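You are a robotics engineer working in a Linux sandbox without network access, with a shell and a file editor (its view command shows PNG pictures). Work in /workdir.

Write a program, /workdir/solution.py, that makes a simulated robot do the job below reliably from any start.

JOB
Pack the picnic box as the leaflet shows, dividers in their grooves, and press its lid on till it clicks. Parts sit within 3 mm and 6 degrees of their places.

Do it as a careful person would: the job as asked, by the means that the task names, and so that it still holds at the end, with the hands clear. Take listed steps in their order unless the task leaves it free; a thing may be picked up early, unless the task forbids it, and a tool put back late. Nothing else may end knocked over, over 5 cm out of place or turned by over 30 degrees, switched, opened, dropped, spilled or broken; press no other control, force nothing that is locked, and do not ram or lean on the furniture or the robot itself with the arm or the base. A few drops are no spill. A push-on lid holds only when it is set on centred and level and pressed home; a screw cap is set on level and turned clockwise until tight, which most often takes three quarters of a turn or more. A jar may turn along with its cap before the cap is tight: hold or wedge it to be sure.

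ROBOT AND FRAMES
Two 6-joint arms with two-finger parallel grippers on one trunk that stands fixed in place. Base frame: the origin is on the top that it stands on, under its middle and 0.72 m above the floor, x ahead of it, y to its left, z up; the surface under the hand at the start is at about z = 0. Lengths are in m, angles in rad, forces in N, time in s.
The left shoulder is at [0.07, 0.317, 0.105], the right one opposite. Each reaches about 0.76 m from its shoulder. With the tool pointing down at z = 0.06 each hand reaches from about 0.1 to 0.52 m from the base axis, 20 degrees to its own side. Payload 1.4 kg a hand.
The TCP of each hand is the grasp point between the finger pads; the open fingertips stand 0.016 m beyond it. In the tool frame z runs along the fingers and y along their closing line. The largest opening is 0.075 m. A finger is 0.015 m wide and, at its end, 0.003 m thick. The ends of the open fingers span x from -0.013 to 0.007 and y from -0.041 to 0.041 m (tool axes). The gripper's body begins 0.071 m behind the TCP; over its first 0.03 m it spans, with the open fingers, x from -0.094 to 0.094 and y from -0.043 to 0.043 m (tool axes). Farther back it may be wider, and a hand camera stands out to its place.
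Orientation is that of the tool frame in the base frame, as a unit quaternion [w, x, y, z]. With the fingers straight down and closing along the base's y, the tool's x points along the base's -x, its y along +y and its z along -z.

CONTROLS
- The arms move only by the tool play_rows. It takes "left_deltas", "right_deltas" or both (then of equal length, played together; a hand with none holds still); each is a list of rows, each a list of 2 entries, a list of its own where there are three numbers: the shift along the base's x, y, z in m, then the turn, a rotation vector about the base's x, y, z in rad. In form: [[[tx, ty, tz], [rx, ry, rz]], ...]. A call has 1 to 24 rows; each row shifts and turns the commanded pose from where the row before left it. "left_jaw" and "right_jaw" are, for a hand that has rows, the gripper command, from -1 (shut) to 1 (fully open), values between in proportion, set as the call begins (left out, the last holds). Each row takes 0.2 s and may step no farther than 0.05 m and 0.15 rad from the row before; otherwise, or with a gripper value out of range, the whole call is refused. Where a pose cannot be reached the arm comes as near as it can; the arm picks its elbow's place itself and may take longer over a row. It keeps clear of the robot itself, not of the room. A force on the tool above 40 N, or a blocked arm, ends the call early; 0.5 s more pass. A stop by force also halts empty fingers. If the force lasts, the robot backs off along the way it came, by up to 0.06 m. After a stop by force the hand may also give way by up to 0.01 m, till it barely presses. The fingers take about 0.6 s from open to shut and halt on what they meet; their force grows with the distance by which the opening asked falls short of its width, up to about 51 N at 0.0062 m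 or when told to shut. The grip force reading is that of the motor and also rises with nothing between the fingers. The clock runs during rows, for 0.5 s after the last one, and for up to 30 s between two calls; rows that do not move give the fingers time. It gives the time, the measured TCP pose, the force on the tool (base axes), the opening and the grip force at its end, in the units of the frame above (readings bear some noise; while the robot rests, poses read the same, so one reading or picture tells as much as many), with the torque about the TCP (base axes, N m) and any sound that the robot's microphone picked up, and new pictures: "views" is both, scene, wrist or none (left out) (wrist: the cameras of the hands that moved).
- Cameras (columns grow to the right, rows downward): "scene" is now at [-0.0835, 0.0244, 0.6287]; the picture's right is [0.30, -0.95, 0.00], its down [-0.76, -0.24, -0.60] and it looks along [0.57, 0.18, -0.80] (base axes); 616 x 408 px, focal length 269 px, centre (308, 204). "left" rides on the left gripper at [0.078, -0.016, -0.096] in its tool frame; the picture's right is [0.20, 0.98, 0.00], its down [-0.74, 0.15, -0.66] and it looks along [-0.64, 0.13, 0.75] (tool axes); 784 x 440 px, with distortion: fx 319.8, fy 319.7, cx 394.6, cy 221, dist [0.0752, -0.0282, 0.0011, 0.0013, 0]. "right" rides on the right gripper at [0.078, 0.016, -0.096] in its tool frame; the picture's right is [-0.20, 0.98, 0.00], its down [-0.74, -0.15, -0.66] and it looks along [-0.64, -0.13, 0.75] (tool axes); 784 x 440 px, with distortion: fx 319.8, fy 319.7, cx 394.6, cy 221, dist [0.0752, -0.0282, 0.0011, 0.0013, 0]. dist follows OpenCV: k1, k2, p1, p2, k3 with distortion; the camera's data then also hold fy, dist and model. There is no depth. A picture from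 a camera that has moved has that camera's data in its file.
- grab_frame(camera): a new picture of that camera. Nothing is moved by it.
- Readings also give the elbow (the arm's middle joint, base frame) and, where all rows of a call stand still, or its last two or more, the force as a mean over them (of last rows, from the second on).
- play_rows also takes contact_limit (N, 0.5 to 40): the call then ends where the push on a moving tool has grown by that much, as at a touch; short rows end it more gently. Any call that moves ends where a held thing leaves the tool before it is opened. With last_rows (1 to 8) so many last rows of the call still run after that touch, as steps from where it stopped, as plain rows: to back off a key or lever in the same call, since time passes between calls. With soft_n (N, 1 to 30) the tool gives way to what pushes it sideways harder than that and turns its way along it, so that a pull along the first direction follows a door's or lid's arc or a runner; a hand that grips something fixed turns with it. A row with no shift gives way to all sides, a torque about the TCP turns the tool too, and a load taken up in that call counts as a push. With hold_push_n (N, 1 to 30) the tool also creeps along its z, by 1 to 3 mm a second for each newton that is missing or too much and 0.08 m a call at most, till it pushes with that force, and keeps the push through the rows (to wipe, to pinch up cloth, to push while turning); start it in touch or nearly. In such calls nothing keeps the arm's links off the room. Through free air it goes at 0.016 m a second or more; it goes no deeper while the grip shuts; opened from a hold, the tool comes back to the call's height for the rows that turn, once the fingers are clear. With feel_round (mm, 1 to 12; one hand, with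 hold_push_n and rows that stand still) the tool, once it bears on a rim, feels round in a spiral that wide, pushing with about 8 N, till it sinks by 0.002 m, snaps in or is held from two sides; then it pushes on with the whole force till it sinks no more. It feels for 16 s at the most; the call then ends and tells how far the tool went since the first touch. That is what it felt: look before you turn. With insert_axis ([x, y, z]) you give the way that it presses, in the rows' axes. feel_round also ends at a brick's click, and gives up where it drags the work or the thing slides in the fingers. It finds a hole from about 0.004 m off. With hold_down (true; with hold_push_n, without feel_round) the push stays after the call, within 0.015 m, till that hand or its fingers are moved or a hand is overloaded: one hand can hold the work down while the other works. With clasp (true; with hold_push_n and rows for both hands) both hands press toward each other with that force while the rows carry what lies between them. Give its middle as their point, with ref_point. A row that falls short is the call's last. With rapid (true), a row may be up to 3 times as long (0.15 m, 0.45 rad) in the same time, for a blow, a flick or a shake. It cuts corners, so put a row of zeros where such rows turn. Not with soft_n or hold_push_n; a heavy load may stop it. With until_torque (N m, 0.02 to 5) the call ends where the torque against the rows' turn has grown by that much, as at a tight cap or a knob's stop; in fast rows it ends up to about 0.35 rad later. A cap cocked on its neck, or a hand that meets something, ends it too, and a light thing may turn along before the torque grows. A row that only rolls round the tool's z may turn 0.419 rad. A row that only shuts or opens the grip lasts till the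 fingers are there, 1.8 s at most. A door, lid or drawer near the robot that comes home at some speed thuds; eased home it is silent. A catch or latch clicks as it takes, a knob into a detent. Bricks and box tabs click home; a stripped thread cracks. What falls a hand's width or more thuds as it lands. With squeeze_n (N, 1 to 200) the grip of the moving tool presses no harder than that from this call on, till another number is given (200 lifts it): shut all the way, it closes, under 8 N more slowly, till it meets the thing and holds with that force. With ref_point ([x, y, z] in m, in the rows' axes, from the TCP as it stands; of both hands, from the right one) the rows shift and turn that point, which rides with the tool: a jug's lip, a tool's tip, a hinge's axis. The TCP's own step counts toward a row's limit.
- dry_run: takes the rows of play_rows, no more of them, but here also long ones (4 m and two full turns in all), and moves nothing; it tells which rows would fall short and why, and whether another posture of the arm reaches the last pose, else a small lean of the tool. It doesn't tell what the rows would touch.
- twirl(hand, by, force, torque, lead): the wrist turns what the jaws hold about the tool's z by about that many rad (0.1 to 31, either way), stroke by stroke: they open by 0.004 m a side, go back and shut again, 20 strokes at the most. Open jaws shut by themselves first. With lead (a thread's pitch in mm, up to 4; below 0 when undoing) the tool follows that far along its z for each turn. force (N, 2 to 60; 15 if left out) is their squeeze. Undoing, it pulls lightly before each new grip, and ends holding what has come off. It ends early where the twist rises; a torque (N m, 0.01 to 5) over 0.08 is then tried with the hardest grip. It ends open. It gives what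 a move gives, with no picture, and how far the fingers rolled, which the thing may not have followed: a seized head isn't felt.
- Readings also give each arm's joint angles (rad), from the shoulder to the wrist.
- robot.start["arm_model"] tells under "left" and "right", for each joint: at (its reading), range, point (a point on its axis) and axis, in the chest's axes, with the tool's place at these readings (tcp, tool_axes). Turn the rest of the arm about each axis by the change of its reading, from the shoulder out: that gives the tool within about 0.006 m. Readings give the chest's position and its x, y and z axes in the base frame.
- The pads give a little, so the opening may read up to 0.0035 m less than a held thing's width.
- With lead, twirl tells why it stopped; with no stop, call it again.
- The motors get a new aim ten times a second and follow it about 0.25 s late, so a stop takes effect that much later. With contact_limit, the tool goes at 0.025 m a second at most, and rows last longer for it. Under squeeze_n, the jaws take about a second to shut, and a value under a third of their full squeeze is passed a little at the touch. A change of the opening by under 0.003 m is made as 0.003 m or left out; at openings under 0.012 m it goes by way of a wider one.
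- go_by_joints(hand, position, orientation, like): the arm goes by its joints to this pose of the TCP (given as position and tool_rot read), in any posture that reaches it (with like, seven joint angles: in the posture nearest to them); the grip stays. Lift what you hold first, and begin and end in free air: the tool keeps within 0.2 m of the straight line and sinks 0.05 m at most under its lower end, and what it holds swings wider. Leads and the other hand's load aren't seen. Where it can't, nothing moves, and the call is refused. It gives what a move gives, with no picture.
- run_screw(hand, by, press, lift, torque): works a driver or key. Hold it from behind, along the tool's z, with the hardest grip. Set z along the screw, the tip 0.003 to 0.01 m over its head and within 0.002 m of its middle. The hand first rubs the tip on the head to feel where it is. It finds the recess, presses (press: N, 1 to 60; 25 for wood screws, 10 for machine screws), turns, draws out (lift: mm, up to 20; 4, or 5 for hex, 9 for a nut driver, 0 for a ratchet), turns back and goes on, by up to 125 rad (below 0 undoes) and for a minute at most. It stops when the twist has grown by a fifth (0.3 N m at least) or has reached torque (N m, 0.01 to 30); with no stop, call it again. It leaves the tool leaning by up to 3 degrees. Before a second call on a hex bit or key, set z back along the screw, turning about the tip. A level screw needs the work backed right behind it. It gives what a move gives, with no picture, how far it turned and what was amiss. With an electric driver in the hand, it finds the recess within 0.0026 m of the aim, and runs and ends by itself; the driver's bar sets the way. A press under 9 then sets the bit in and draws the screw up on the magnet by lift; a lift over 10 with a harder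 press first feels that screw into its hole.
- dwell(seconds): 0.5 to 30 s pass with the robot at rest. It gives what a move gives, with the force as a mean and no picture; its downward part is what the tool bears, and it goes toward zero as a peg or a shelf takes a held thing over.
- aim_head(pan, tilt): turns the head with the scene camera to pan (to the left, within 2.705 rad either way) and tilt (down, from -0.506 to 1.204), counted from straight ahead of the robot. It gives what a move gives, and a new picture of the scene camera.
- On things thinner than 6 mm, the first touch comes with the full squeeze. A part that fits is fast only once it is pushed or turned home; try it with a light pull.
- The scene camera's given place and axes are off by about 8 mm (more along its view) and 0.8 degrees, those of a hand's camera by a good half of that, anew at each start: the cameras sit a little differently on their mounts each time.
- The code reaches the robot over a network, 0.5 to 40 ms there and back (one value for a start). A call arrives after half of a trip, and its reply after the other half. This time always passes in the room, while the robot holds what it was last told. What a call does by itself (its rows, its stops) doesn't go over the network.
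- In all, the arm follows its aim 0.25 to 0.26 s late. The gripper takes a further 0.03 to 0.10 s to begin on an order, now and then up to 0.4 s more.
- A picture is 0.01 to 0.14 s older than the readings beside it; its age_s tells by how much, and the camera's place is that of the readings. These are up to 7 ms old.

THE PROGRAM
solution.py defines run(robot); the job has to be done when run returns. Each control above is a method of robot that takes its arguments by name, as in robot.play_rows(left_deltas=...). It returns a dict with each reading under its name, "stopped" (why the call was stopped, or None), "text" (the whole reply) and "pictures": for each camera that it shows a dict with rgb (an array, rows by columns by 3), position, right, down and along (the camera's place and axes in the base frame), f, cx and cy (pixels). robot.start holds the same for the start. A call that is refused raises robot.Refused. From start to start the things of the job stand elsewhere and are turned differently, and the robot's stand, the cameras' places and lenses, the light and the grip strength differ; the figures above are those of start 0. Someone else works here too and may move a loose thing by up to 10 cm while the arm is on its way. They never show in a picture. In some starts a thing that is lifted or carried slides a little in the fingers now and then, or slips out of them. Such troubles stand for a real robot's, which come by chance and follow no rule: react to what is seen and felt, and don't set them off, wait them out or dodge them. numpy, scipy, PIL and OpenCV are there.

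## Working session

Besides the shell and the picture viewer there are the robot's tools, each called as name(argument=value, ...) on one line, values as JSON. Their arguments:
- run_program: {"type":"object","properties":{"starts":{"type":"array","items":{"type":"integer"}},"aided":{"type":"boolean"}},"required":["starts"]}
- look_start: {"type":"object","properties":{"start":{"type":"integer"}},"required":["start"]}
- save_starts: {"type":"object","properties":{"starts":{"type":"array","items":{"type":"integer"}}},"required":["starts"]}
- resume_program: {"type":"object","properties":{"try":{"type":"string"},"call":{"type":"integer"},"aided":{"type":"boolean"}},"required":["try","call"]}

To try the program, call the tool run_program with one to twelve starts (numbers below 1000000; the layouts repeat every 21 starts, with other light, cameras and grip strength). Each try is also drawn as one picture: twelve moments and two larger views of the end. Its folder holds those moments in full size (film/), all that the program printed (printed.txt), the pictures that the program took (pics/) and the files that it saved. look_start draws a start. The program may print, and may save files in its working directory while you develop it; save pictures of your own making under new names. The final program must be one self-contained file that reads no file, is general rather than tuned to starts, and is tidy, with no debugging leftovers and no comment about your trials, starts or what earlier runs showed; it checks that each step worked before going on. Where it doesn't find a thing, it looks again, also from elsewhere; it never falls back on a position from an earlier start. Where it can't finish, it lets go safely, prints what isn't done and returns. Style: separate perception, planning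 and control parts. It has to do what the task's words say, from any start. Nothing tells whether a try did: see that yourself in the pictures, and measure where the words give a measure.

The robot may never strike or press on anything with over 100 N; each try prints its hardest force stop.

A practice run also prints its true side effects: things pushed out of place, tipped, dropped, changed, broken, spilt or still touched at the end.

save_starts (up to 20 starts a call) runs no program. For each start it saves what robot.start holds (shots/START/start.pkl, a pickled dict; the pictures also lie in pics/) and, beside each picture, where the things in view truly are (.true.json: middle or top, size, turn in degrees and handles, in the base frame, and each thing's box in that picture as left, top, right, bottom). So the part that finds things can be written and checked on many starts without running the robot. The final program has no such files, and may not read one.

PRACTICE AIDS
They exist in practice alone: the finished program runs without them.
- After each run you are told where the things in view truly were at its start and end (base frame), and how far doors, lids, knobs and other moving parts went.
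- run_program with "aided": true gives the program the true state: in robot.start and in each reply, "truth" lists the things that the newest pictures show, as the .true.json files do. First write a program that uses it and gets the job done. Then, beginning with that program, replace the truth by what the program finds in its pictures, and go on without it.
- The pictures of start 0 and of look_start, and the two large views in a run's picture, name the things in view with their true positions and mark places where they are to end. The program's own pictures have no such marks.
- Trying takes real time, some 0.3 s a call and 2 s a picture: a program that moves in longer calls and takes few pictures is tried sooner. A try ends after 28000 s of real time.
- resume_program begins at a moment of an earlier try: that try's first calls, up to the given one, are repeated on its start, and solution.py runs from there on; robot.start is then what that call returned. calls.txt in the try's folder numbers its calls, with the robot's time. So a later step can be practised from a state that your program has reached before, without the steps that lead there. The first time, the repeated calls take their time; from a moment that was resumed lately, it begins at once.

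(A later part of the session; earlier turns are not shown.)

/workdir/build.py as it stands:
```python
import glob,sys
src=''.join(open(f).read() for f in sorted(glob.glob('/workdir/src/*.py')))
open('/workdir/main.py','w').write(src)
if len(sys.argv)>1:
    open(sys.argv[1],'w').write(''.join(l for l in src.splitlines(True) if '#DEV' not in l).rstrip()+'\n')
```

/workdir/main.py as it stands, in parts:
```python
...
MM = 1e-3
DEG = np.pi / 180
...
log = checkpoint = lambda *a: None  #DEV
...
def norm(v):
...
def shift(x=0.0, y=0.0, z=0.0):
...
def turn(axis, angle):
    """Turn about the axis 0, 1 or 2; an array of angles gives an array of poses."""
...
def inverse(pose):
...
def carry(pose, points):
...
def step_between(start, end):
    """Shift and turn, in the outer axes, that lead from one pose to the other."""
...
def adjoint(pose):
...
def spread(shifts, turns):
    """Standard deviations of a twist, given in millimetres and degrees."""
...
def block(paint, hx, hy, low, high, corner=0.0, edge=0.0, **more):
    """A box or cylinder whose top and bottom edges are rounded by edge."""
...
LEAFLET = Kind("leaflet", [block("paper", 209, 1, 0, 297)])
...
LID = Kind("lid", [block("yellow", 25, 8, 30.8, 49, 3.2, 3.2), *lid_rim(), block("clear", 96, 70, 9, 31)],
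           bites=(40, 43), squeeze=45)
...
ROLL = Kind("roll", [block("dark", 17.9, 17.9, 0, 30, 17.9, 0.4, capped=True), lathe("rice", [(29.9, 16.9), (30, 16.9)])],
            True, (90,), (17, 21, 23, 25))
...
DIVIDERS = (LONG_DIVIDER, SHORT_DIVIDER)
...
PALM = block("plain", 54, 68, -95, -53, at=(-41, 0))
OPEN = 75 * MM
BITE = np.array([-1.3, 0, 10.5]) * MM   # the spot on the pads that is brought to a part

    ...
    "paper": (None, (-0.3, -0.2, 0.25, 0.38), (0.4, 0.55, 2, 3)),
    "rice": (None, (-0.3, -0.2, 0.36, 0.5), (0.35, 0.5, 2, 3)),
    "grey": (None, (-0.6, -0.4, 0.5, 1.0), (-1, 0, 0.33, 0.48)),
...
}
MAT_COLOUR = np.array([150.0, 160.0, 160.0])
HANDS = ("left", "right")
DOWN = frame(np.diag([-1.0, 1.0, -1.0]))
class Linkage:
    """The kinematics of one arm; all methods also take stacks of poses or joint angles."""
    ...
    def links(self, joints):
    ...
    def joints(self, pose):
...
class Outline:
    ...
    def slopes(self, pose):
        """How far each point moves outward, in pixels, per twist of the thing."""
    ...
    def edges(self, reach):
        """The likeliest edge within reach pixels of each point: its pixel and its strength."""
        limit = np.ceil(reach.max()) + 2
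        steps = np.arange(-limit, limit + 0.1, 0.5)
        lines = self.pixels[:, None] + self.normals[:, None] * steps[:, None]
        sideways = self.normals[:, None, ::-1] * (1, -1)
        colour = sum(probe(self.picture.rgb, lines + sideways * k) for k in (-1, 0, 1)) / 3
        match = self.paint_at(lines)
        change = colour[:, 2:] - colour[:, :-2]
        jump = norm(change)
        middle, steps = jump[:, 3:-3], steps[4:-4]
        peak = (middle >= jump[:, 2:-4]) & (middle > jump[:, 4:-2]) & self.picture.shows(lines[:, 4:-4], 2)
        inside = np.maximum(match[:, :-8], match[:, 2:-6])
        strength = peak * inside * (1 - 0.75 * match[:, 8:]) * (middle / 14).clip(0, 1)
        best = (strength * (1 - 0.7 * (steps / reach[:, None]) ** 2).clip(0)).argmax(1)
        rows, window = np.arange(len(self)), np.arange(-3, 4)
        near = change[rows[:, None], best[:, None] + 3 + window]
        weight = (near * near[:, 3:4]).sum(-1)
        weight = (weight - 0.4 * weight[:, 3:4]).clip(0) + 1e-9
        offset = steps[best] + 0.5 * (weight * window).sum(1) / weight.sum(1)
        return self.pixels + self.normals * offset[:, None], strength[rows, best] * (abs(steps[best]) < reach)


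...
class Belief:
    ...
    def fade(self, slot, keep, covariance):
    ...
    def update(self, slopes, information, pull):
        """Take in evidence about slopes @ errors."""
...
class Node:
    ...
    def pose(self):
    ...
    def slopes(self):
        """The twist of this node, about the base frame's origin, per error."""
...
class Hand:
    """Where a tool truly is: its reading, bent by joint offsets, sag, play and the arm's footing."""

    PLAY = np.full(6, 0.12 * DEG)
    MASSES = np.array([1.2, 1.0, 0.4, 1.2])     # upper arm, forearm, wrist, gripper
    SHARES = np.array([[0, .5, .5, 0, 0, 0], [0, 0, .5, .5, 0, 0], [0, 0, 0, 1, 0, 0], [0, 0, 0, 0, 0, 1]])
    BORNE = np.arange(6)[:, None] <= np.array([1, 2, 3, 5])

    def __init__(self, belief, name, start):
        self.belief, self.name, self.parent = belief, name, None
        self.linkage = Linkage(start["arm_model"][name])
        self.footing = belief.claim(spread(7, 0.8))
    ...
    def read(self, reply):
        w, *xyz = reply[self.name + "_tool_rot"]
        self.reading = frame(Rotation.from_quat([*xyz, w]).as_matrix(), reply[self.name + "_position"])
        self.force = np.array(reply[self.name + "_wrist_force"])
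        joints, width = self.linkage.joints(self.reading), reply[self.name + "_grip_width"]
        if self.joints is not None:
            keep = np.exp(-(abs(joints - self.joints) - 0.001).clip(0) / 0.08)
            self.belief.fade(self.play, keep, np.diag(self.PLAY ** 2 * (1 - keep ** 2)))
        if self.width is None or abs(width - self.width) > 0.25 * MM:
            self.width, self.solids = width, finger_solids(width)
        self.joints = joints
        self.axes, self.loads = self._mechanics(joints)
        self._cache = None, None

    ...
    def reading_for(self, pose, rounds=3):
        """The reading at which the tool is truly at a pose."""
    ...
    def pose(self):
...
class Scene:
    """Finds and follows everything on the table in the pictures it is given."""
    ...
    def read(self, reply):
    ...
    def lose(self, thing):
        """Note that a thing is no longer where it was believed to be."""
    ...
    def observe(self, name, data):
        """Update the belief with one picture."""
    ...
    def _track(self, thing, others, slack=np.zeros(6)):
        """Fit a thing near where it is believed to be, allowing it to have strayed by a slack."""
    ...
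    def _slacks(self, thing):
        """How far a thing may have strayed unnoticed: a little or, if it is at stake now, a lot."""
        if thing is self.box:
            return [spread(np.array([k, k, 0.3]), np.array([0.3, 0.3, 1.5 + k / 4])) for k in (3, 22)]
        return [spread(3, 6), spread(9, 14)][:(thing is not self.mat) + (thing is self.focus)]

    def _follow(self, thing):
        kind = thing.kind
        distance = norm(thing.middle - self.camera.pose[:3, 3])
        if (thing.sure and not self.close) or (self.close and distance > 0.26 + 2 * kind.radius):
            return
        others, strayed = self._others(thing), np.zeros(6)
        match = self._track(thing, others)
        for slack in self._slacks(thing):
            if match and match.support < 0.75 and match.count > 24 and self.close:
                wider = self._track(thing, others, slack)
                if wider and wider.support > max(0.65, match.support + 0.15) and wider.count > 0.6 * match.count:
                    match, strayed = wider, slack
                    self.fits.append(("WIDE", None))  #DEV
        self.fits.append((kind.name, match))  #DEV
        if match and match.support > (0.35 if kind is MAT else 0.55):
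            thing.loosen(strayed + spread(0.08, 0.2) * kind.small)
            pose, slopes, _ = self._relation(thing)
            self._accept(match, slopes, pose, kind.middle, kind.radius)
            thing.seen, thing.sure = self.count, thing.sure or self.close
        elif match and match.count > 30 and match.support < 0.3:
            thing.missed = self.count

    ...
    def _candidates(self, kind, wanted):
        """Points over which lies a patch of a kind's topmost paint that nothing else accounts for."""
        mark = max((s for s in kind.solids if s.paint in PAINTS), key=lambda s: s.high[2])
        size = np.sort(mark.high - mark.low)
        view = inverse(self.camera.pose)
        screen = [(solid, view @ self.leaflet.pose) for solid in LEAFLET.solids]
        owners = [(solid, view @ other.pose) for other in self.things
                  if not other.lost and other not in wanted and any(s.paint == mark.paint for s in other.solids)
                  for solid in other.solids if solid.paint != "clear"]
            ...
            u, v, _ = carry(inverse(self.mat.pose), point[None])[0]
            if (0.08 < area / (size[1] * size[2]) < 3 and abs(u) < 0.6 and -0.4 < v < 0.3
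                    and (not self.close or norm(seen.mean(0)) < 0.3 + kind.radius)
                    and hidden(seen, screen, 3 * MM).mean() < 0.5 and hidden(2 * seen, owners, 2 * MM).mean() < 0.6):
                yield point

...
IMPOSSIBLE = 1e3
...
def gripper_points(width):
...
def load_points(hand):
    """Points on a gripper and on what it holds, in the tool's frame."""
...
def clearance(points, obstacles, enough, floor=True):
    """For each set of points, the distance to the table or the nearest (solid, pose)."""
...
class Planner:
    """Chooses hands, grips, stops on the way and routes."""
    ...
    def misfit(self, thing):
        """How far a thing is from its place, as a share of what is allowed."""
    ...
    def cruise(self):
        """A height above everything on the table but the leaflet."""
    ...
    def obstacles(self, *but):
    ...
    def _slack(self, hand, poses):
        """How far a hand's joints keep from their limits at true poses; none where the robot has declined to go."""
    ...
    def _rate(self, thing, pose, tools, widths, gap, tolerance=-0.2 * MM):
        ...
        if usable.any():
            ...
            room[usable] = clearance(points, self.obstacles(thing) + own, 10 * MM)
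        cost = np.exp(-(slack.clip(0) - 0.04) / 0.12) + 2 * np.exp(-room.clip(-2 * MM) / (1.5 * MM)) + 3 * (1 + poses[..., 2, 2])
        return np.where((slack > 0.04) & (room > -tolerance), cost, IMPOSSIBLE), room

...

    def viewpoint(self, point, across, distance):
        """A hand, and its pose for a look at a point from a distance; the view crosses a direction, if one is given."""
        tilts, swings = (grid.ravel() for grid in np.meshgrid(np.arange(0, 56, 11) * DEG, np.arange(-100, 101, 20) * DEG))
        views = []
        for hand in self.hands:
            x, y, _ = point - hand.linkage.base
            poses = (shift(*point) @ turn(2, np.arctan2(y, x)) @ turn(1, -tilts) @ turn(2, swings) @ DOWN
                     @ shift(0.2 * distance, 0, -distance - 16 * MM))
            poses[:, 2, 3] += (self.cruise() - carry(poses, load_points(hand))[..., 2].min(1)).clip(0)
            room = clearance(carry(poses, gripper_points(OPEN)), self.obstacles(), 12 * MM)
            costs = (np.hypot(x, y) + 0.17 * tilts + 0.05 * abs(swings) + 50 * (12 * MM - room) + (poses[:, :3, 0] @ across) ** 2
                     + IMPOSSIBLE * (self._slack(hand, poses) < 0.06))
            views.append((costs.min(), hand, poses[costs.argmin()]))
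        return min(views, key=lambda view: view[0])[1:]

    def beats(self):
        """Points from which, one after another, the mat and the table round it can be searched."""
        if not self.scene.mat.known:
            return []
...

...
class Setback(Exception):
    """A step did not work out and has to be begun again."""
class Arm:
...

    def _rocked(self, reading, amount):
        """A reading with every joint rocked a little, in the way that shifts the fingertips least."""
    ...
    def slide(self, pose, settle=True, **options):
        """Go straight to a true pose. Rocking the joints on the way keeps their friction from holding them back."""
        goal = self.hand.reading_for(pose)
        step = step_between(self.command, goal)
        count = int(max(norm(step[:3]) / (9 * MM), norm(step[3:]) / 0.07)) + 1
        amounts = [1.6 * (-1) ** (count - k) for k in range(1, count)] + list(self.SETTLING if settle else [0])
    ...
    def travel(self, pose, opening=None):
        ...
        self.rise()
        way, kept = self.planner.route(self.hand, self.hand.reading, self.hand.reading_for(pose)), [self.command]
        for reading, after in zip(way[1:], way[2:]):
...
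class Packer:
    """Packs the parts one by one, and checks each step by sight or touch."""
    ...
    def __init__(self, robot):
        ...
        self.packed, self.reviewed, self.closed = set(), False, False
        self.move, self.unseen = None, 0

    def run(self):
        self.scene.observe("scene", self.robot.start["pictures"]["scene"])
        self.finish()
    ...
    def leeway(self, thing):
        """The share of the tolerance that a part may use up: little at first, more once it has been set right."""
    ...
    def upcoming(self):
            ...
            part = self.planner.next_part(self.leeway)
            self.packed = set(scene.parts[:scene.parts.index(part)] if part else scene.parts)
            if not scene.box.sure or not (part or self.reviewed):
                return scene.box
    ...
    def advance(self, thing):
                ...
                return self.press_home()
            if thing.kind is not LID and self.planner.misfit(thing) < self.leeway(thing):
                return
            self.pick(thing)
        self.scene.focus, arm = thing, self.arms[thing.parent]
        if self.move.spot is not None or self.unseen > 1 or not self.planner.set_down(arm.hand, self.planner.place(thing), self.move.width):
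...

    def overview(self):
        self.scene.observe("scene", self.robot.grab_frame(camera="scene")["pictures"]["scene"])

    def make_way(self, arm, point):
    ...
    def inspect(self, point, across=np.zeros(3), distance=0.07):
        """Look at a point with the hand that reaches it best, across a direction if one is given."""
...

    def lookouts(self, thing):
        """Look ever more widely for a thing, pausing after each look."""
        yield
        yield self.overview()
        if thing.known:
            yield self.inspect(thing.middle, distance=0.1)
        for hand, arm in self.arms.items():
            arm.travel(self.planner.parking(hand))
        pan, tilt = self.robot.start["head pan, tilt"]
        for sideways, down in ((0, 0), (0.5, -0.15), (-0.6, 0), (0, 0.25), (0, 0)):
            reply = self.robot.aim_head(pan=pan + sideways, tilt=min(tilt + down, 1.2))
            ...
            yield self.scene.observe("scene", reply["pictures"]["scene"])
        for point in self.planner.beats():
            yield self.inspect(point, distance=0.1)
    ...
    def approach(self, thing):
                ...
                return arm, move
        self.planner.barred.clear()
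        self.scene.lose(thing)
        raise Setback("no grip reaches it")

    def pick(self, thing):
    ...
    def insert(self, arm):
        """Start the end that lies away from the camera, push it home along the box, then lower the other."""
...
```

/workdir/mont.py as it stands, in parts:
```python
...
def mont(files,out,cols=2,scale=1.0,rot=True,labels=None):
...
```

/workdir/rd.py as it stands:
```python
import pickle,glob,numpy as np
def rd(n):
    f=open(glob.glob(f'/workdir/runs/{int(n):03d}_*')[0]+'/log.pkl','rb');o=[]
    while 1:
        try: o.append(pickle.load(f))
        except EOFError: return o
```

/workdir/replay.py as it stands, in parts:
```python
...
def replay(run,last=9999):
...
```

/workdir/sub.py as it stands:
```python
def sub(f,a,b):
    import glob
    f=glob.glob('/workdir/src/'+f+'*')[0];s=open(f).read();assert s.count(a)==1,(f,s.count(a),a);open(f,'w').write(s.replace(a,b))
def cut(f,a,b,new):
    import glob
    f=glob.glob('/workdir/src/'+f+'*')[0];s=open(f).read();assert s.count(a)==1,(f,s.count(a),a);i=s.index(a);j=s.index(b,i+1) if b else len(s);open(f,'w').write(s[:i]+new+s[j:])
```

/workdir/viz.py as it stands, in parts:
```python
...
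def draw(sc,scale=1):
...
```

View /workdir/v/a.png

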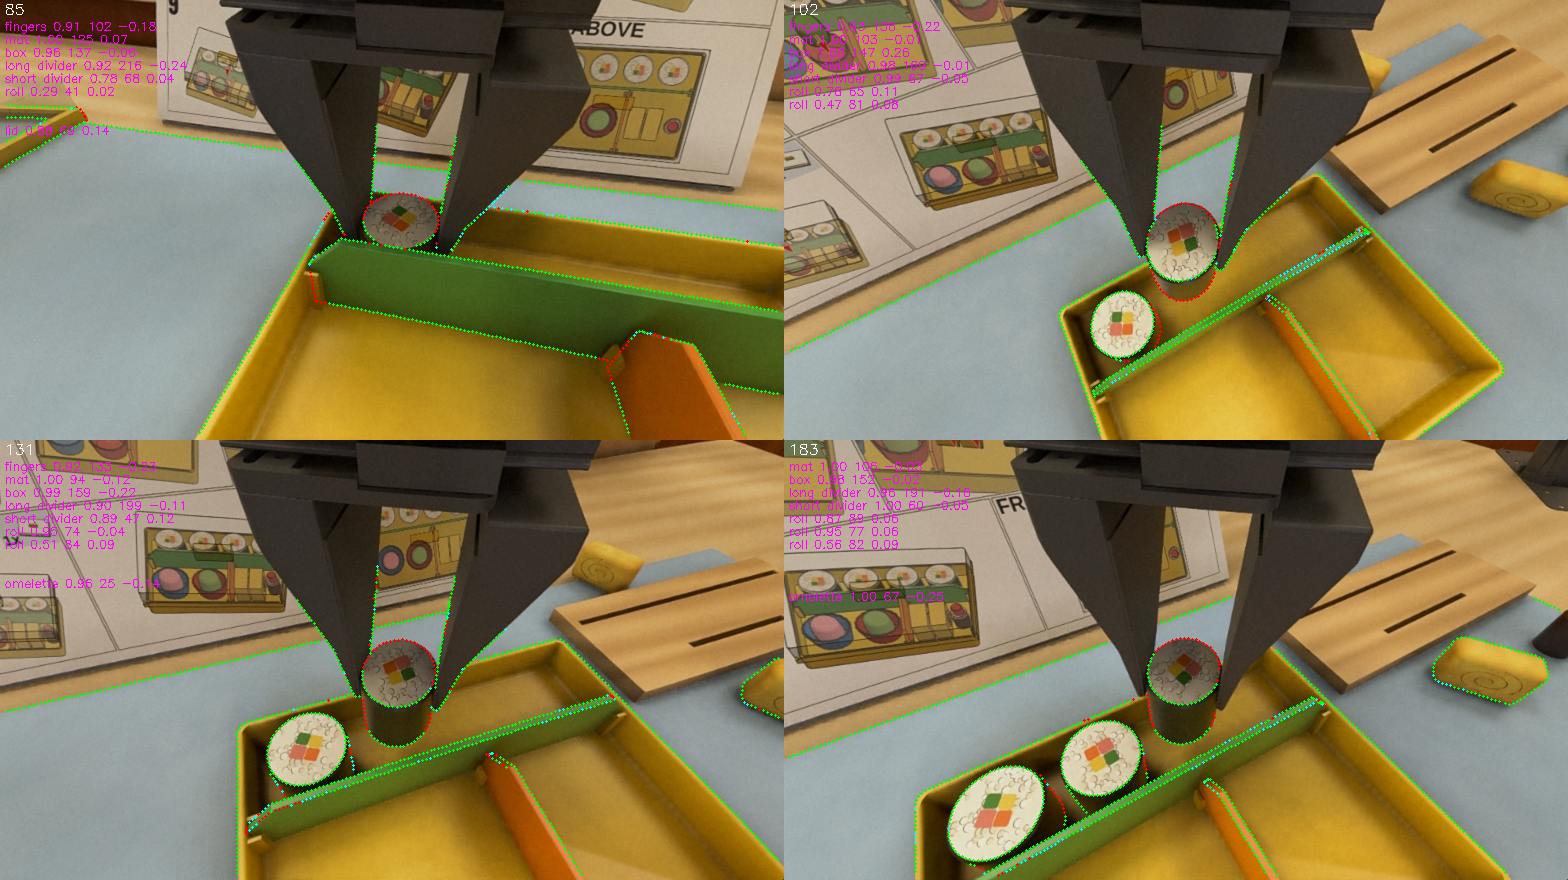

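```bash
cd /workdir; cat > e.py <<'E'
from sub import *
sub('b','''    "rice": (None, (-0.3, -0.2, 0.36, 0.5), (0.35, 0.5, 2, 3)),''','''    "rice": (None, (-0.3, -0.2, 0.36, 0.5), (0.3, 0.45, 2, 3)),''')
sub('b','''MAT_COLOUR =''','''SHADES = {"rice": 1, "dark": -1, "grey": -1}    # paints that are lighter or darker than what lies round them
MAT_COLOUR =''')
sub('c','''        inside = np.maximum(match[:, :-8], match[:, 2:-6])
''','''        light = np.log(colour.sum(-1) + 30)
        shade = np.array([SHADES.get(paint, 0) for paint in self.paints])[:, None] * (light[:, 2:-6] - light[:, 6:-2])
        inside = np.max([match[:, :-8], match[:, 2:-6], (shade - 0.05).clip(0, 0.35)], 0)
''')
# arm links hide things from the head camera
sub('b','''OPEN = 75 * MM
''','''LIMBS = {1: block("plain", 50, 50, -50, 310, 50), 2: block("plain", 50, 50, -50, 290, 50),
         3: block("plain", 60, 60, -110, 50, 60), 5: block("plain", 90, 50, -110, 0, 20, at=(-70, 0))}    # by link
OPEN = 75 * MM
''')
sub('d','''        screen = [(solid, view @ self.leaflet.pose) for solid in LEAFLET.solids]
''','''        screen = [(LEAFLET.solids[0], view @ self.leaflet.pose)]
        if not self.close:
            screen += [(solid, view @ hand.linkage.links(hand.joints)[link])
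                       for hand in self.hands.values() for link, solid in LIMBS.items()]
''')
sub('d','''            if (0.08 < area / (size[1] * size[2]) < 3 and abs(u) < 0.6 and -0.4 < v < 0.3
''','''            if (0.08 < area / (size[1] * size[2]) < 3 and abs(u) < 0.6 and -0.4 < v < 0.3
                    and min(norm(point - hand.linkage.base) for hand in self.hands.values()) < 0.8
                    and not (self.cloth.known and norm((point - self.cloth.middle)[:2]) < 0.055)
''')
sub('d','''    PLAY = np.full(6, 0.12 * DEG)''','''    PLAY = np.full(6, 0.2 * DEG)''')
sub('d','''        return [spread(3, 6), spread(9, 14)][:(thing is not self.mat) + (thing is self.focus)]''',
'''        fixed = thing is self.mat or (thing.kind in DIVIDERS and thing.parent is self.box)
        return [spread(3, 6), spread(9, 14)][:(not fixed) + (thing is self.focus)]''')
# planner
sub('e','''        cost = np.exp(-(slack.clip(0) - 0.04) / 0.12) + 2 * np.exp(-room.clip(-2 * MM) / (1.5 * MM)) + 3 * (1 + poses[..., 2, 2])
''','''        elbow = np.array([hand.linkage.joints(poses)[..., 2] for hand in self.hands])
        cost = (np.exp(-(slack.clip(0) - 0.04) / 0.12) + 1.5 * np.exp(-(elbow.clip(0.5) - 0.5) / 0.25)
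                + 2 * np.exp(-room.clip(-2 * MM) / (1.5 * MM)) + 3 * (1 + poses[..., 2, 2]))
''')
cut('e','''    def viewpoint(self''','''    def beats(self''','''    def viewpoint(self, point, across, distance):
        """A hand, and its pose for a look at a point from a distance; the view crosses a direction, if one is given."""
        tilts, swings, further = (grid.ravel() for grid in np.meshgrid(
            np.arange(0, 67, 11) * DEG, np.arange(-100, 101, 20) * DEG, (0, 0.04, 0.1, 0.2)))
        views = []
        for hand in self.hands:
            x, y, _ = point - hand.linkage.base
            poses = shift(*point) @ turn(2, np.arctan2(y, x)) @ turn(1, -tilts) @ turn(2, swings) @ DOWN
            poses[:, :3, 3] += (0.2 * poses[:, :3, 0] - poses[:, :3, 2]) * (distance + 16 * MM + further)[:, None]
            poses[:, 2, 3] += (self.cruise() - carry(poses, load_points(hand))[..., 2].min(1)).clip(0)
            room = clearance(carry(poses, gripper_points(OPEN)), self.obstacles(), 12 * MM)
            slack = self._slack(hand, poses)
            costs = (np.hypot(x, y) + 0.17 * tilts + 0.05 * abs(swings) + 5 * further + 50 * (12 * MM - room)
                     + (poses[:, :3, 0] @ across) ** 2 + 0.2 * np.exp(-slack.clip(0) / 0.15) + IMPOSSIBLE * (slack < 0.06))
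            views.append((costs.min(), hand, poses[costs.argmin()]))
        return min(views, key=lambda view: view[0])[1:]

''')
sub('f','''        goal = self.hand.reading_for(pose)
        step = step_between(self.command, goal)
''','''        step = step_between(self.command, self._reading_for(pose))
''')
sub('f','''    def _rocked(self''','''    def _reading_for(self, pose):
        reading = self.hand.reading_for(pose)
        if self.hand.linkage.joints(reading)[2] < Linkage.BEND + 0.08:
            self.planner.barred.append((self.hand, pose))
            raise Setback("the arm would be overstretched")
        return reading

    def _rocked(self''')
sub('f','''self.hand.reading, self.hand.reading_for(pose)), [self.command]''','''self.hand.reading, self._reading_for(pose)), [self.command]''')
sub('f','''            self.packed = set(scene.parts[:scene.parts.index(part)] if part else scene.parts)
''','''            self.packed.update(scene.parts[:scene.parts.index(part)] if part else scene.parts)
''')
sub('f','''            if thing.kind is not LID and self.planner.misfit(thing) < self.leeway(thing):
                return
            self.pick(thing)
''','''            if thing.kind is not LID and thing.parent and self.verified(thing):
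                return
            self.packed.discard(thing)
            self.pick(thing)
''')
sub('f','''    def lookouts(self''','''    def verified(self, thing):
        """Whether a part in the box is in its place; if that is in doubt, it is looked at from two sides."""
        for axis in (0, 1):
            if self.leeway(thing) < self.planner.misfit(thing) < 2:
                self.inspect(thing.middle, thing.pose[:3, axis] if thing.kind in DIVIDERS else self.scene.box.pose[:3, axis])
        return self.planner.misfit(thing) <= self.leeway(thing)

    def lookouts(self''')
sub('f','''        yield
        yield self.overview()
        if thing.known:
            yield self.inspect(thing.middle, distance=0.1)
''','''        yield
        if thing.parent:
            yield self.inspect(thing.middle, thing.pose[:3, 0])
        yield self.overview()
        if thing.known:
            yield self.inspect(thing.middle, distance=0.1)
''')
sub('f','''        pan, tilt = self.robot.start["head pan, tilt"]
''','''        pan, tilt = self.gaze
''')
sub('f','''        self.move, self.unseen = None, 0

''','''        self.move, self.unseen = None, 0
        self.gaze = robot.start["head pan, tilt"]

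''')
sub('f','''    def overview(self):
        self.scene.observe("scene", self.robot.grab_frame(camera="scene")["pictures"]["scene"])
''','''    def overview(self, sideways=0.0, down=0.0):
        reply = self.robot.aim_head(pan=self.gaze[0] + sideways, tilt=min(self.gaze[1] + down, 1.2))
        self.scene.read(reply)
        self.scene.observe("scene", reply["pictures"]["scene"])
''')
cut('f','''        pan, tilt = self.gaze
''','''        for point in self.planner.beats''','''        for sideways, down in ((0, 0), (0.5, -0.15), (-0.6, 0), (0, 0.25)):
            yield self.overview(sideways, down)
''')
sub('f','''        self.planner.barred.clear()
        self.scene.lose(thing)
        raise Setback("no grip reaches it")''','''        self.planner.barred.clear()
        thing.sure = False
        raise Setback("no grip reaches it")''')
E
python3 e.py; python3 build.py; python3 replay.py 12 0 215 > v/rep1.txt; cat v/rep1.txt | cut -c1-170 | sed -n '1p;30,200p'
```

```text
0 s 3.7 mat 84 lea 88 box* 100 lid* 93 LD* 98 SD* 88 rol* 95 rol* 91 rol* 87 rol* 90 BC* 100 RC* 100 PC* 97 ome* 100 ome* 92 bot* 93
69 l 0.3 fin 94 mat 91 rol 100 rol 100 lid 88
71 l 0.3 fin 96 mat 100 rol 99 rol 100 lid 94
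73 l 0.3 fin 91 mat 100 rol 97 rol 99 lid 98
77 l 0.4 fin 97 mat 96 box 100 LD 94 SD 56 rol 75 lid 91
79 l 0.5 fin 95 mat 98 box 99 LD 90 SD 47 rol 67 lid 92
81 l 0.4 fin 93 mat 100 box 99 LD 91 SD 64 rol 70 lid 94
83 l 0.4 fin 96 mat 98 box 96 LD 89 SD 55 rol 67 lid 85
85 l 0.3 fin 93 mat 100 box 95 LD 89 SD 81 rol 76 lid 90
87 l 0.4 fin 92 mat 100 box 95 LD 88 SD 77 rol 71 lid 95
90 l 0.3 fin 93 mat 99 box 98 LD 89 rol 89 lid 90
92 l 0.3 fin 89 mat 98 rol 95 lid 93
94 l 0.3 fin 95 mat 97 rol 96 lid 96
96 l 0.3 fin 93 mat 65 rol 93 lid 93
98 l 0.3 fin 91 mat 95 rol 88 lid 91
102 l 0.3 fin 89 mat 100 box 95 LD 94 SD 99 rol 85
105 l 0.3 fin 89 mat 100 box 95 LD 93 SD 100 rol 87
108 l 0.2 fin 89 mat 72 rol 4
110 l 0.2 fin 89 mat 100 rol 8
113 l 0.2 fin 95 mat 77 rol 4
115 l 0.4 fin 95 mat 94 rol 15 BC* 88
117 l 0.6 fin 97 mat 100 rol 27 rol* 96
119 l 0.3 fin 97 mat 86 rol 94 rol 14
121 l 0.2 fin 97 mat 100 rol 95 rol 18
125 l 0.4 fin 91 mat 99 box 99 LD 91 SD 86 rol 87 rol 75 ome 100
127 l 0.5 fin 92 mat 100 box 99 LD 93 SD 85 rol 94 rol 64 ome 100
129 l 0.4 fin 92 mat 100 box 100 LD 88 SD 87 rol 96 rol 65 ome 100
131 l 0.5 fin 92 mat 100 box 99 LD 89 SD 83 rol 92 rol 65 ome 96
133 l 0.3 fin 89 mat 100 box 99 LD 90 SD 70 rol 95 rol 90
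135 l 0.3 fin 91 mat 100 box 98 LD 81 SD 66 rol 95 rol 88
138 l 0.4 fin 90 mat 100 box 99 LD 90 SD 95 rol 99 rol 96 ome 100
140 l 0.7 fin 90 mat 89 rol 2 lid 91 rol* 100 rol* 100
142 l 0.3 fin 95 mat 98 rol 96 lid 90
144 l 0.3 fin 96 mat 88 rol 94 lid 91
146 l 0.2 fin 94 mat 86 rol 94 lid 81
148 l 0.2 fin 95 mat 87 rol 82 lid 76
150 l 0.4 fin 93 mat 54 WIDE rol 92 WIDE lid 89
153 l 0.3 fin 93 mat 89 rol 100 rol 100 lid 83
155 l 0.3 fin 93 mat 100 rol 100 rol 100 lid 91
157 l 0.3 fin 95 mat 99 rol 95 rol 100 lid 88
161 l 0.2 fin 92 mat 56 rol 99
163 l 0.1 fin 93 rol 91
166 l 0.2 fin 93 mat 47 rol 96
168 l 0.2 fin 95 mat 91 rol 91 BC 92
170 l 0.2 fin 96 mat 96 rol 98
172 l 0.2 fin 96 mat 82 rol 95
176 l 0.4 fin 94 mat 100 box 99 LD 99 SD 94 rol 92 rol 91 rol 76 ome 100
179 l 0.4 fin 95 mat 100 box 98 LD 99 SD 90 rol 93 rol 92 rol 75 ome 98
181 l 0.6 mat 100 box 85 LD 88 SD 7 WIDE rol 97 WIDE rol 96 rol 75 ome 100
183 l 0.3 mat 100 box 97 LD 93 SD 94 rol 93 rol 94 rol 80 ome 100
185 l 0.4 mat 100 box 97 LD 92 SD 83 rol 93 rol 98 rol 90 ome 95
188 l 0.4 mat 100 box 95 LD 97 SD 93 rol 91 rol 100 rol 97 ome 100
190 l 0.4 mat 99 box 79 LD 79 SD 88 rol 100 rol 96 ome 98 lid 89
192 l 0.4 mat 100 box 80 LD 77 SD 92 rol 100 rol 90 ome 98 lid 89
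194 l 0.3 mat 100 box 89 LD 75 SD 94 lid 87
198 l 0.5 mat 95 box 73 LD 82 SD 90 rol 92 rol 100 rol 85 ome 96 lid 88
200 l 0.3 mat 100 box 83 LD 84 SD 93 rol 86 ome 100 lid 97
202 l 0.3 mat 100 box 82 LD 85 SD 94 rol 95 ome 100 lid 93
205 l 0.3 mat 100 box 82 LD 80 SD 97 rol 100 ome 97 lid 86
207 l 0.3 mat 100 box 83 LD 82 SD 94 rol 97 ome 96 lid 93
209 l 0.3 mat 100 box 85 LD 80 SD 92 rol 100 lid 100
212 l 0.3 mat 99 box 83 LD 84 SD 94 rol 95 rol 95 ome 100 lid 93
214 l 0.3 mat 100 box 93 LD 98 SD 83 rol 75 rol 92 PC 85
```

```bash
cd /workdir; cat > rv.py <<'E'
"""rv.py run idx.. : replay with current code and draw overlays to v/a.png"""
import sys
from replay import *
from viz import draw
from mont import mont
ids=[int(a) for a in sys.argv[2:]];ims=[];lab=[]
for n,nm,sc,truth in replay(sys.argv[1],max(ids)):
    if n in ids: ims.append(draw(sc));lab.append(str(n))
mont(ims,'/workdir/v/a.png',2 if len(ims)>1 else 1,1 if len(ims)>1 else 2,labels=lab,rot=False)
E
python3 rv.py 12 79 179 181 190; grep -n -E "^ (17[6-9]|18[0-5]) " runs/012*/dev.txt
```

```text
252: 176  248.3   592   look left 0.4s mat 1.00/104 | box 0.99/139 | long divider 0.98/156 | short divider 0.89/46 | roll 0.88/67 | roll 0.91/74 | roll 0.51/78 | omelette 1.00/62
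253: 176  248.3   592 SETBACK it is not seen in the fingers
254: 176  248.3   592 ===  roll
255: 177  249.5   594  shut 29.6 35.8 4.4
256: 177  249.5   594 bring room 1.108518625021678
257: 178  250.4   597    travel [-1.8 -0.  -0.   5.5  6.8 -1.6]
258: 179  250.4   598   look left 0.3s mat 0.95/103 | box 0.99/140 | long divider 0.99/158 | short divider 0.89/47 | roll 0.90/69 | roll 0.90/73 | roll 0.56/78 | omelette 0.98/62
259: 180  252.7   603    slide [ 1.4 -0.8  0.3  0.7 -2.1 -3.1] [-1.3  0.5 -0.9]
260: 181  252.7   605   look left 0.3s mat 1.00/108 | box 0.83/156 | long divider 0.91/188 | WIDE | short divider 1.00/60 | WIDE | roll 0.92/90 | WIDE | roll 0.95/79 | roll 0.56/78 | omelette 1.00/68
261: 181  252.7   605    miss [-1.4  0.8  0.9 -0.9  0.6  1.4]
262: 182  254.6   609    slide [ 0.3  0.5 -0.1 -0.7  0.8  1.4] [ 0.2 -0.1  0. ]
263: 183  254.6   611   look left 0.4s mat 1.00/106 | box 0.98/152 | long divider 0.96/191 | short divider 1.00/60 | roll 0.87/89 | roll 0.95/77 | roll 0.55/78 | omelette 1.00/67
264: 183  254.6   611    miss [-0.3 -0.3  0.2  0.2 -1.2 -2.1]
265: 184  257.1   616    slide [ 0.4 -0.3 -0.   1.3  2.9 -0.8] [ 0.9 -0.1  0.9]
266: 185  257.1   618   look left 0.4s mat 1.00/81 | box 0.80/181 | long divider 0.95/248 | short divider 0.83/86 | roll 0.95/107 | roll 0.98/90 | roll 0.64/59 | omelette 0.95/41
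267: 185  257.1   618    miss [-0.5  0.3  0.3  0.9 -4.8  1.7]
```

View /workdir/v/a.png

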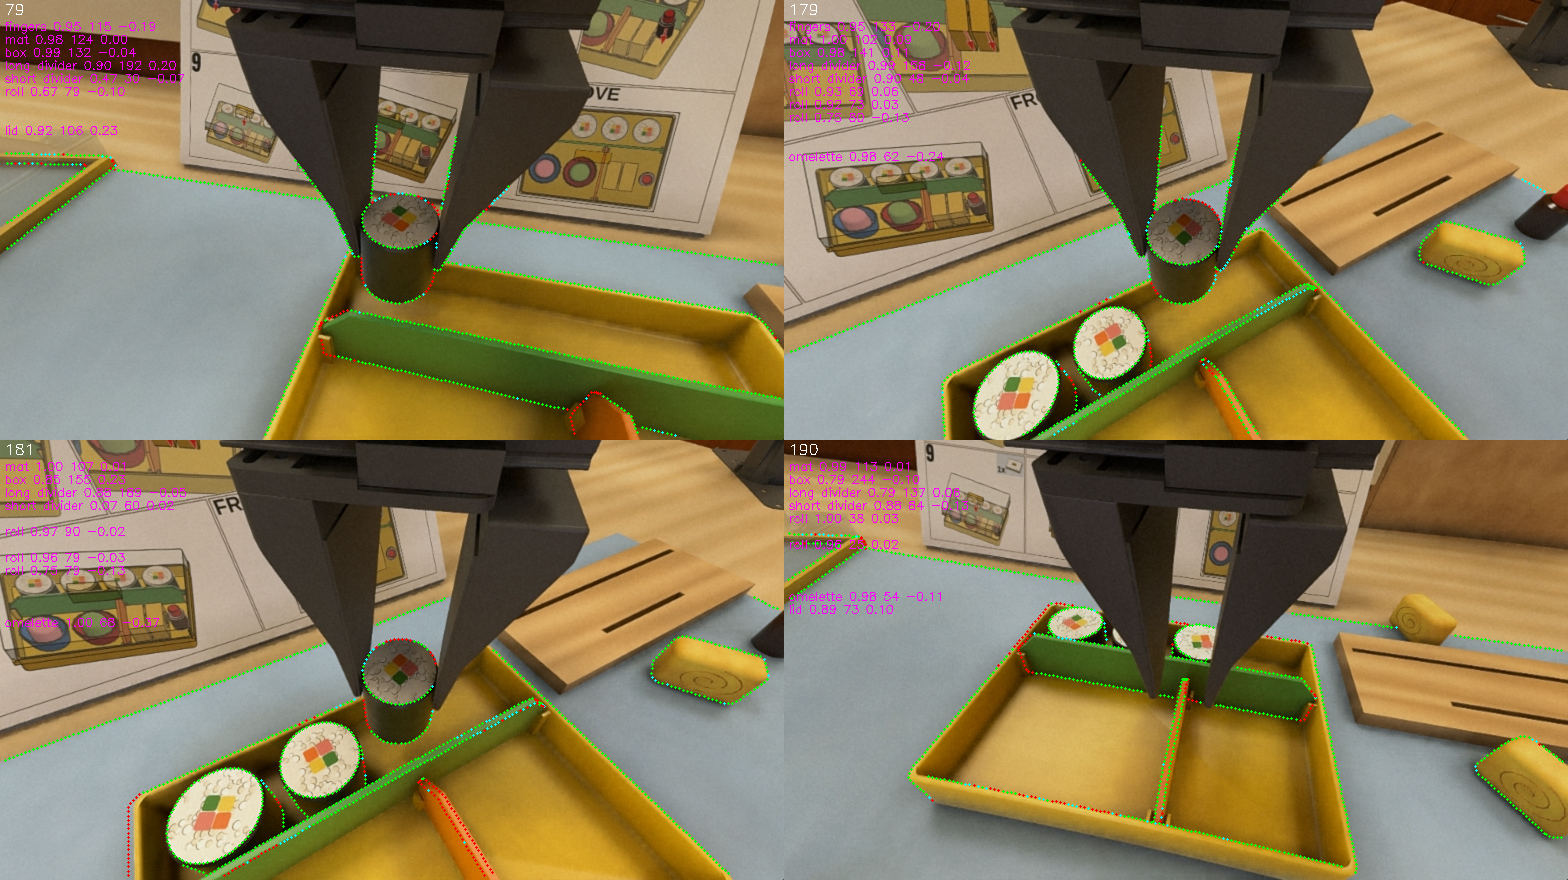

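```bash
cd /workdir; cat > a.py <<'E'
from replay import *
np.set_printoptions(precision=2,suppress=True,linewidth=200)
acc=Scene._accept;ON=[0]
def _accept(sc,match,slopes,pose,middle,radius):
    if ON[0] and sc.close:
        h=sc.camera.parent;b=inverse(sc.box.pose)@h.pose;pl=sc.belief.mean[h.play].copy()
        s=adjoint(inverse(h.pose))@(h.slopes()-sc.box.slopes());sg=np.sqrt(np.diag(s@sc.belief.cov@s.T))
    acc(sc,match,slopes,pose,middle,radius)
    if ON[0] and sc.close and sc.fits[-1][0] in('mat','box','long divider','short divider'):
        print('   ',sc.fits[-1][0][:5],'%.2f'%match.support,step_between(b,inverse(sc.box.pose)@h.pose)*1e3,'sg',sg*1e3,'play',sc.belief.mean[h.play]/DEG)
Scene._accept=_accept
for n,nm,sc,truth in replay(12,194):
    if n>=172: ON[0]=1;print(n,sc.hands['left'].joints)
E
python3 a.py
```

```text
172 [ 0.67  0.31  1.83  0.96  0.02 -1.58]
    mat 1.00 [ 0.79 -0.07  0.43  0.56 -1.96 -0.29] sg [1.44 1.28 1.52 5.71 3.95 5.38] play [-0.05 -0.08 -0.01  0.09  0.02  0.04]
    box 0.99 [-0.28  0.09 -0.23  0.29 -0.62  0.01] sg [1.04 0.55 0.85 1.69 2.05 2.58] play [-0.02 -0.05 -0.01  0.06 -0.01 -0.02]
    long  0.99 [-0.    0.08  0.01  0.1   0.02  0.56] sg [0.25 0.25 0.26 1.29 1.54 1.72] play [-0.02 -0.04 -0.02  0.06 -0.01 -0.  ]
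    short 0.94 [-0.11  0.01 -0.01  0.02 -0.33 -0.27] sg [0.22 0.21 0.25 1.27 1.53 1.56] play [-0.   -0.03 -0.04  0.07 -0.02 -0.04]
176 [-0.4   0.39  1.45  1.25 -0.01 -1.05]
    mat 1.00 [ 0.09  0.06 -0.02 -0.34 -0.07 -0.46] sg [0.38 0.24 0.22 1.24 1.51 1.79] play [-0.03 -0.01 -0.07  0.09 -0.03 -0.01]
    box 0.98 [ 0.21  0.02 -0.09  0.05 -0.39 -0.53] sg [0.3  0.22 0.21 1.21 1.42 1.6 ] play [-0.05 -0.   -0.06  0.08 -0.04 -0.02]
    long  0.99 [0.01 0.   0.01 0.08 0.01 0.21] sg [0.2  0.18 0.18 1.18 1.3  1.38] play [-0.05 -0.01 -0.05  0.08 -0.05 -0.02]
    short 0.90 [-0.03  0.   -0.    0.01 -0.08 -0.04] sg [0.18 0.17 0.17 1.17 1.3  1.31] play [-0.04 -0.01 -0.06  0.08 -0.05 -0.02]
179 [-0.4   0.39  1.45  1.25 -0.01 -1.05]
    mat 1.00 [ 0.1  -0.26 -0.52 -1.58 -0.6   0.12] sg [0.55 1.03 1.01 4.45 2.56 1.51] play [-0.05  0.04  0.04  0.03 -0.06 -0.02]
    box 0.85 [-0.1   0.07 -0.4  -0.01 -0.31 -0.11] sg [0.2  0.29 0.37 1.2  1.3  1.43] play [-0.04  0.07  0.06 -0.03 -0.07 -0.05]
    long  0.88 [ 0.   -0.1  -0.05  0.11  0.04  0.28] sg [0.18 0.2  0.27 1.19 1.2  1.33] play [-0.04  0.05  0.1  -0.06 -0.07 -0.05]
181 [-0.4   0.4   1.52  1.18 -0.01 -1.05]
    mat 1.00 [ 0.05 -0.03 -0.   -0.15 -0.2  -0.12] sg [0.34 0.32 0.5  1.82 1.46 1.48] play [-0.03  0.04  0.1  -0.03 -0.08 -0.07]
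    box 0.97 [-0.15 -0.2   0.29  0.03  0.56  0.65] sg [0.29 0.25 0.3  1.19 1.24 1.37] play [-0.01 -0.    0.09 -0.   -0.05 -0.06]
    long  0.93 [-0.02  0.07  0.    0.06 -0.04  0.12] sg [0.18 0.19 0.2  1.13 1.16 1.23] play [-0.01  0.01  0.07  0.   -0.06 -0.05]
    short 0.94 [-0.02  0.01 -0.   -0.   -0.04 -0.01] sg [0.16 0.17 0.19 1.12 1.16 1.19] play [-0.01  0.01  0.07  0.01 -0.06 -0.06]
183 [-0.4   0.4   1.52  1.18 -0.01 -1.05]
    mat 1.00 [ 0.1  -0.3  -0.21 -1.26 -0.55  0.06] sg [0.67 1.2  1.18 4.94 2.71 1.34] play [-0.03  0.04  0.05  0.03 -0.08 -0.06]
    box 0.97 [-0.33 -0.61  0.65  0.7   0.27  1.53] sg [0.34 0.56 0.58 1.53 1.26 1.31] play [ 0.05 -0.11  0.1   0.08 -0.08 -0.07]
    long  0.92 [-0.    0.03  0.02 -0.06 -0.02 -0.01] sg [0.16 0.2  0.19 1.2  1.06 1.16] play [ 0.05 -0.1   0.09  0.09 -0.08 -0.07]
    short 0.83 [-0.04  0.01 -0.01  0.01 -0.05 -0.01] sg [0.15 0.16 0.17 1.19 1.05 1.13] play [ 0.05 -0.09  0.08  0.09 -0.08 -0.07]
185 [-0.4   0.42  1.62  1.05 -0.01 -1.05]
    mat 1.00 [-0.03  0.08 -0.25 -0.02  0.04 -0.16] sg [0.86 1.29 1.2  4.94 2.66 5.45] play [ 0.04 -0.04  0.05 -0.03 -0.07 -0.08]
    box 0.95 [-0.47 -0.32  0.16  0.3   0.14  0.35] sg [0.66 0.71 0.4  1.22 1.07 5.4 ] play [ 0.05 -0.08  0.06 -0.03 -0.07 -0.08]
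    long  0.97 [-0.02  0.1   0.02  0.01  0.01  0.58] sg [0.22 0.24 0.23 1.17 1.02 2.11] play [ 0.05 -0.07  0.06 -0.02 -0.07 -0.08]
    short 0.93 [-0.05  0.02 -0.   -0.05 -0.05 -0.15] sg [0.19 0.2  0.21 1.16 1.01 1.72] play [ 0.05 -0.07  0.05 -0.02 -0.07 -0.08]
188 [-0.4   0.4   1.52  1.18 -0.01 -1.05]
    mat 0.99 [-0.01 -0.11 -0.18 -1.17  0.64 -1.36] sg [1.34 1.28 1.3  4.54 5.42 5.36] play [-0.02  0.01  0.03 -0.01  0.03 -0.05]
    box 0.79 [ 0.57 -0.16 -0.06  0.41 -1.1  -1.31] sg [0.8  1.24 0.73 2.93 1.87 3.97] play [-0.06 -0.04  0.11 -0.01 -0.03 -0.09]
    long  0.79 [0.   0.18 0.21 0.17 0.15 0.13] sg [0.22 0.25 0.24 1.37 1.48 1.76] play [-0.07 -0.05  0.06  0.02 -0.02 -0.07]
    short 0.88 [-0.11 -0.01  0.02  0.04 -0.2  -0.28] sg [0.2  0.23 0.22 1.36 1.47 1.67] play [-0.06 -0.04  0.05  0.04 -0.03 -0.1 ]
190 [-0.2   0.19  1.75  1.1  -0.1  -0.56]
    mat 1.00 [ 0.16 -0.31 -0.21 -1.23 -0.68  0.09] sg [1.19 0.96 0.8  3.56 4.35 2.68] play [-0.03 -0.06  0.07  0.05 -0.   -0.1 ]
    box 0.80 [ 0.   -0.21 -0.08  0.34  0.09  0.62] sg [0.46 0.78 0.52 1.82 1.84 2.42] play [-0.   -0.09  0.13  0.01 -0.01 -0.11]
    long  0.77 [-0.04  0.15  0.21  0.25  0.07  0.1 ] sg [0.19 0.2  0.22 1.06 1.38 1.36] play [-0.01 -0.09  0.08  0.05 -0.01 -0.1 ]
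    short 0.92 [-0.06  0.    0.03  0.01  0.02  0.04] sg [0.17 0.18 0.21 1.05 1.37 1.32] play [ 0.   -0.09  0.07  0.05 -0.01 -0.1 ]
192 [-0.18  0.19  1.83  1.01 -0.13 -0.56]
    mat 1.00 [-0.08  0.11  0.03  0.42  0.37 -0.01] sg [1.21 0.77 0.93 3.15 4.43 1.42] play [ 0.01 -0.08  0.02 -0.01  0.01 -0.11]
    box 0.89 [ 0.46 -0.53  0.01  0.18 -0.37 -0.01] sg [0.45 0.37 0.46 1.03 1.58 1.26] play [ 0.01 -0.18  0.15 -0.02 -0.01 -0.12]
    long  0.75 [-0.01  0.1   0.26  0.13  0.06 -0.02] sg [0.17 0.16 0.2  0.98 1.29 1.16] play [ 0.01 -0.19  0.11  0.03 -0.   -0.11]
    short 0.94 [-0.03  0.01  0.02 -0.04 -0.01 -0.02] sg [0.15 0.15 0.18 0.97 1.28 1.14] play [ 0.01 -0.19  0.1   0.04 -0.   -0.11]
194 [-0.18  0.21  1.91  0.9  -0.13 -0.56]
```

```bash
cd /workdir; cat > e.py <<'E'
from sub import *
sub('d','''            keep = np.exp(-(abs(joints - self.joints) - 0.001).clip(0) / 0.08)
            self.belief.fade(self.play, keep, np.diag(self.PLAY ** 2 * (1 - keep ** 2)))
''','''            moved = (abs(joints - self.joints) - 0.0005).clip(0)
            keep = np.exp(-moved / 0.08)
            self.belief.fade(self.play, keep, np.diag(self.PLAY ** 2 * (1 - keep ** 2 + 0.3 * moved.any())))
''')
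sub('d','''            if match and match.support < 0.75 and match.count > 24 and self.close:
                wider = self._track(thing, others, slack)
                if wider and wider.support > max(0.65, match.support + 0.15) and wider.count > 0.6 * match.count:
''','''            if match and match.support < (0.75 if kind.small else 0.88) and match.count > 24 and self.close:
                wider, gain = self._track(thing, others, slack), 1.1 / np.sqrt(match.count)
                if wider and wider.support > max(0.65, match.support + gain) and wider.count > 0.7 * match.count:
''')
E
python3 e.py; python3 build.py;  python3 rv.py 12 0 79 181 190
```

```text
(no output)
```

View /workdir/v/a.png

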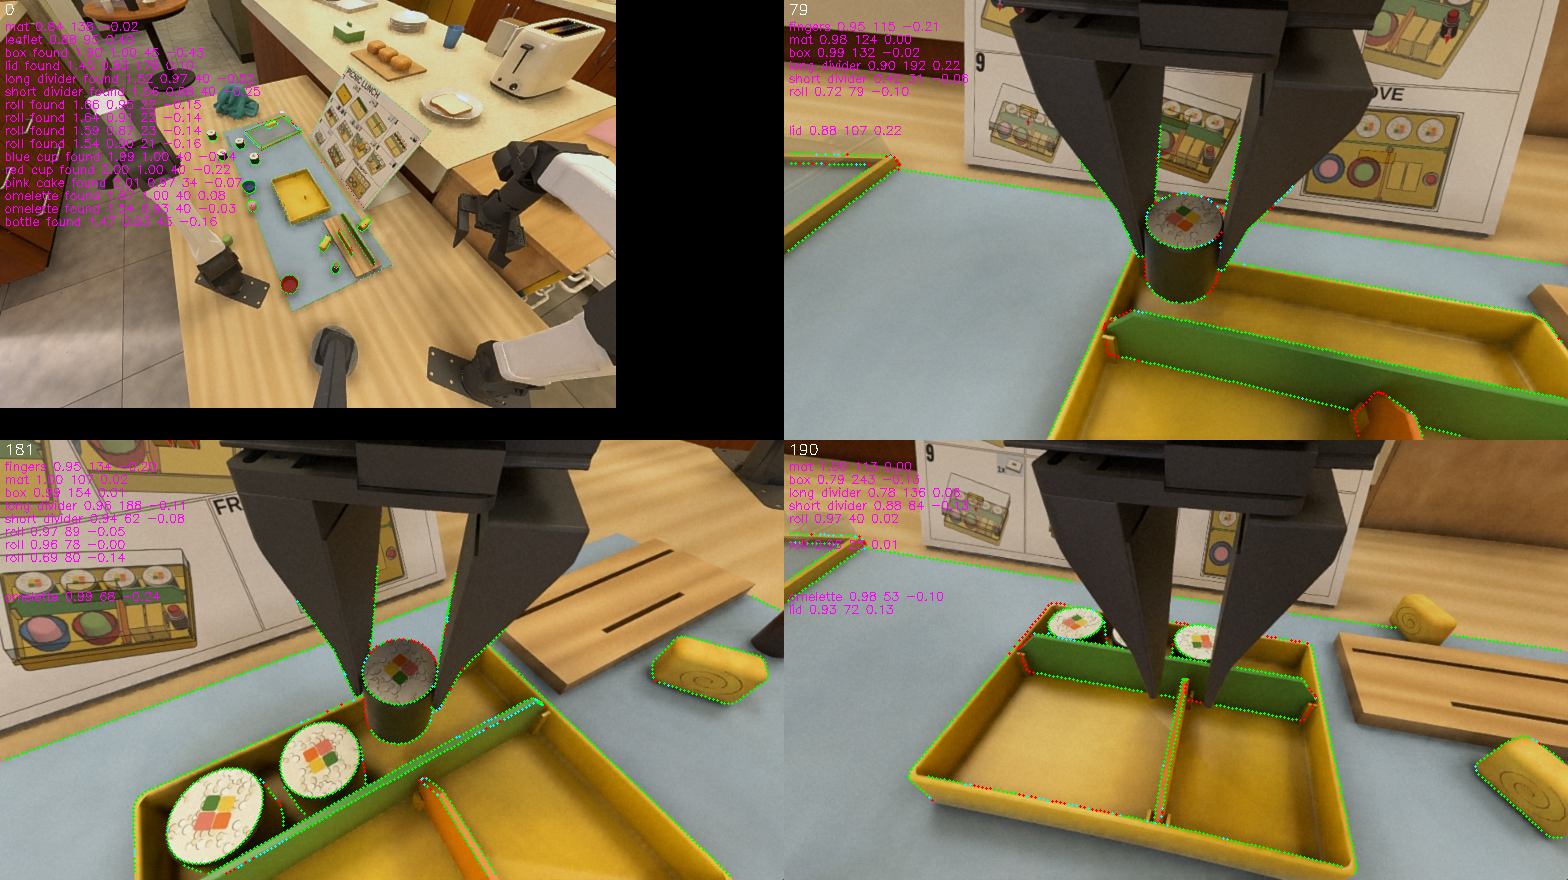

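```bash
cd /workdir; cat > e.py <<'E'
from sub import *
sub('d','''        if not self.close:
            screen += [''','''        if not self.close and kind is ROLL:     # the arms are black and white too
            screen += [''')
E
python3 e.py; python3 build.py; cat sol_rec.py; cat > solution.py <<'E'
import sys,os
sys.path.insert(0,'/workdir')
import rec,main as M
SKIP={7:'long divider,short divider,roll,blue cup,red cup,pink cake,green cake,omelette,bottle',
      5:'roll',3:'roll,long divider,short divider'}
def run(robot):
    skip=SKIP.get(int(os.getcwd().split('start')[-1]),'').split(',');mf=M.Planner.misfit
    M.Planner.misfit=lambda s,t:0 if t.kind.name in skip else mf(s,t)
    M.Packer.ATTEMPTS=5
    rec.run(robot)
E
```

```text
import sys; sys.path.insert(0,'/workdir')
import rec
def run(robot): rec.run(robot)
```

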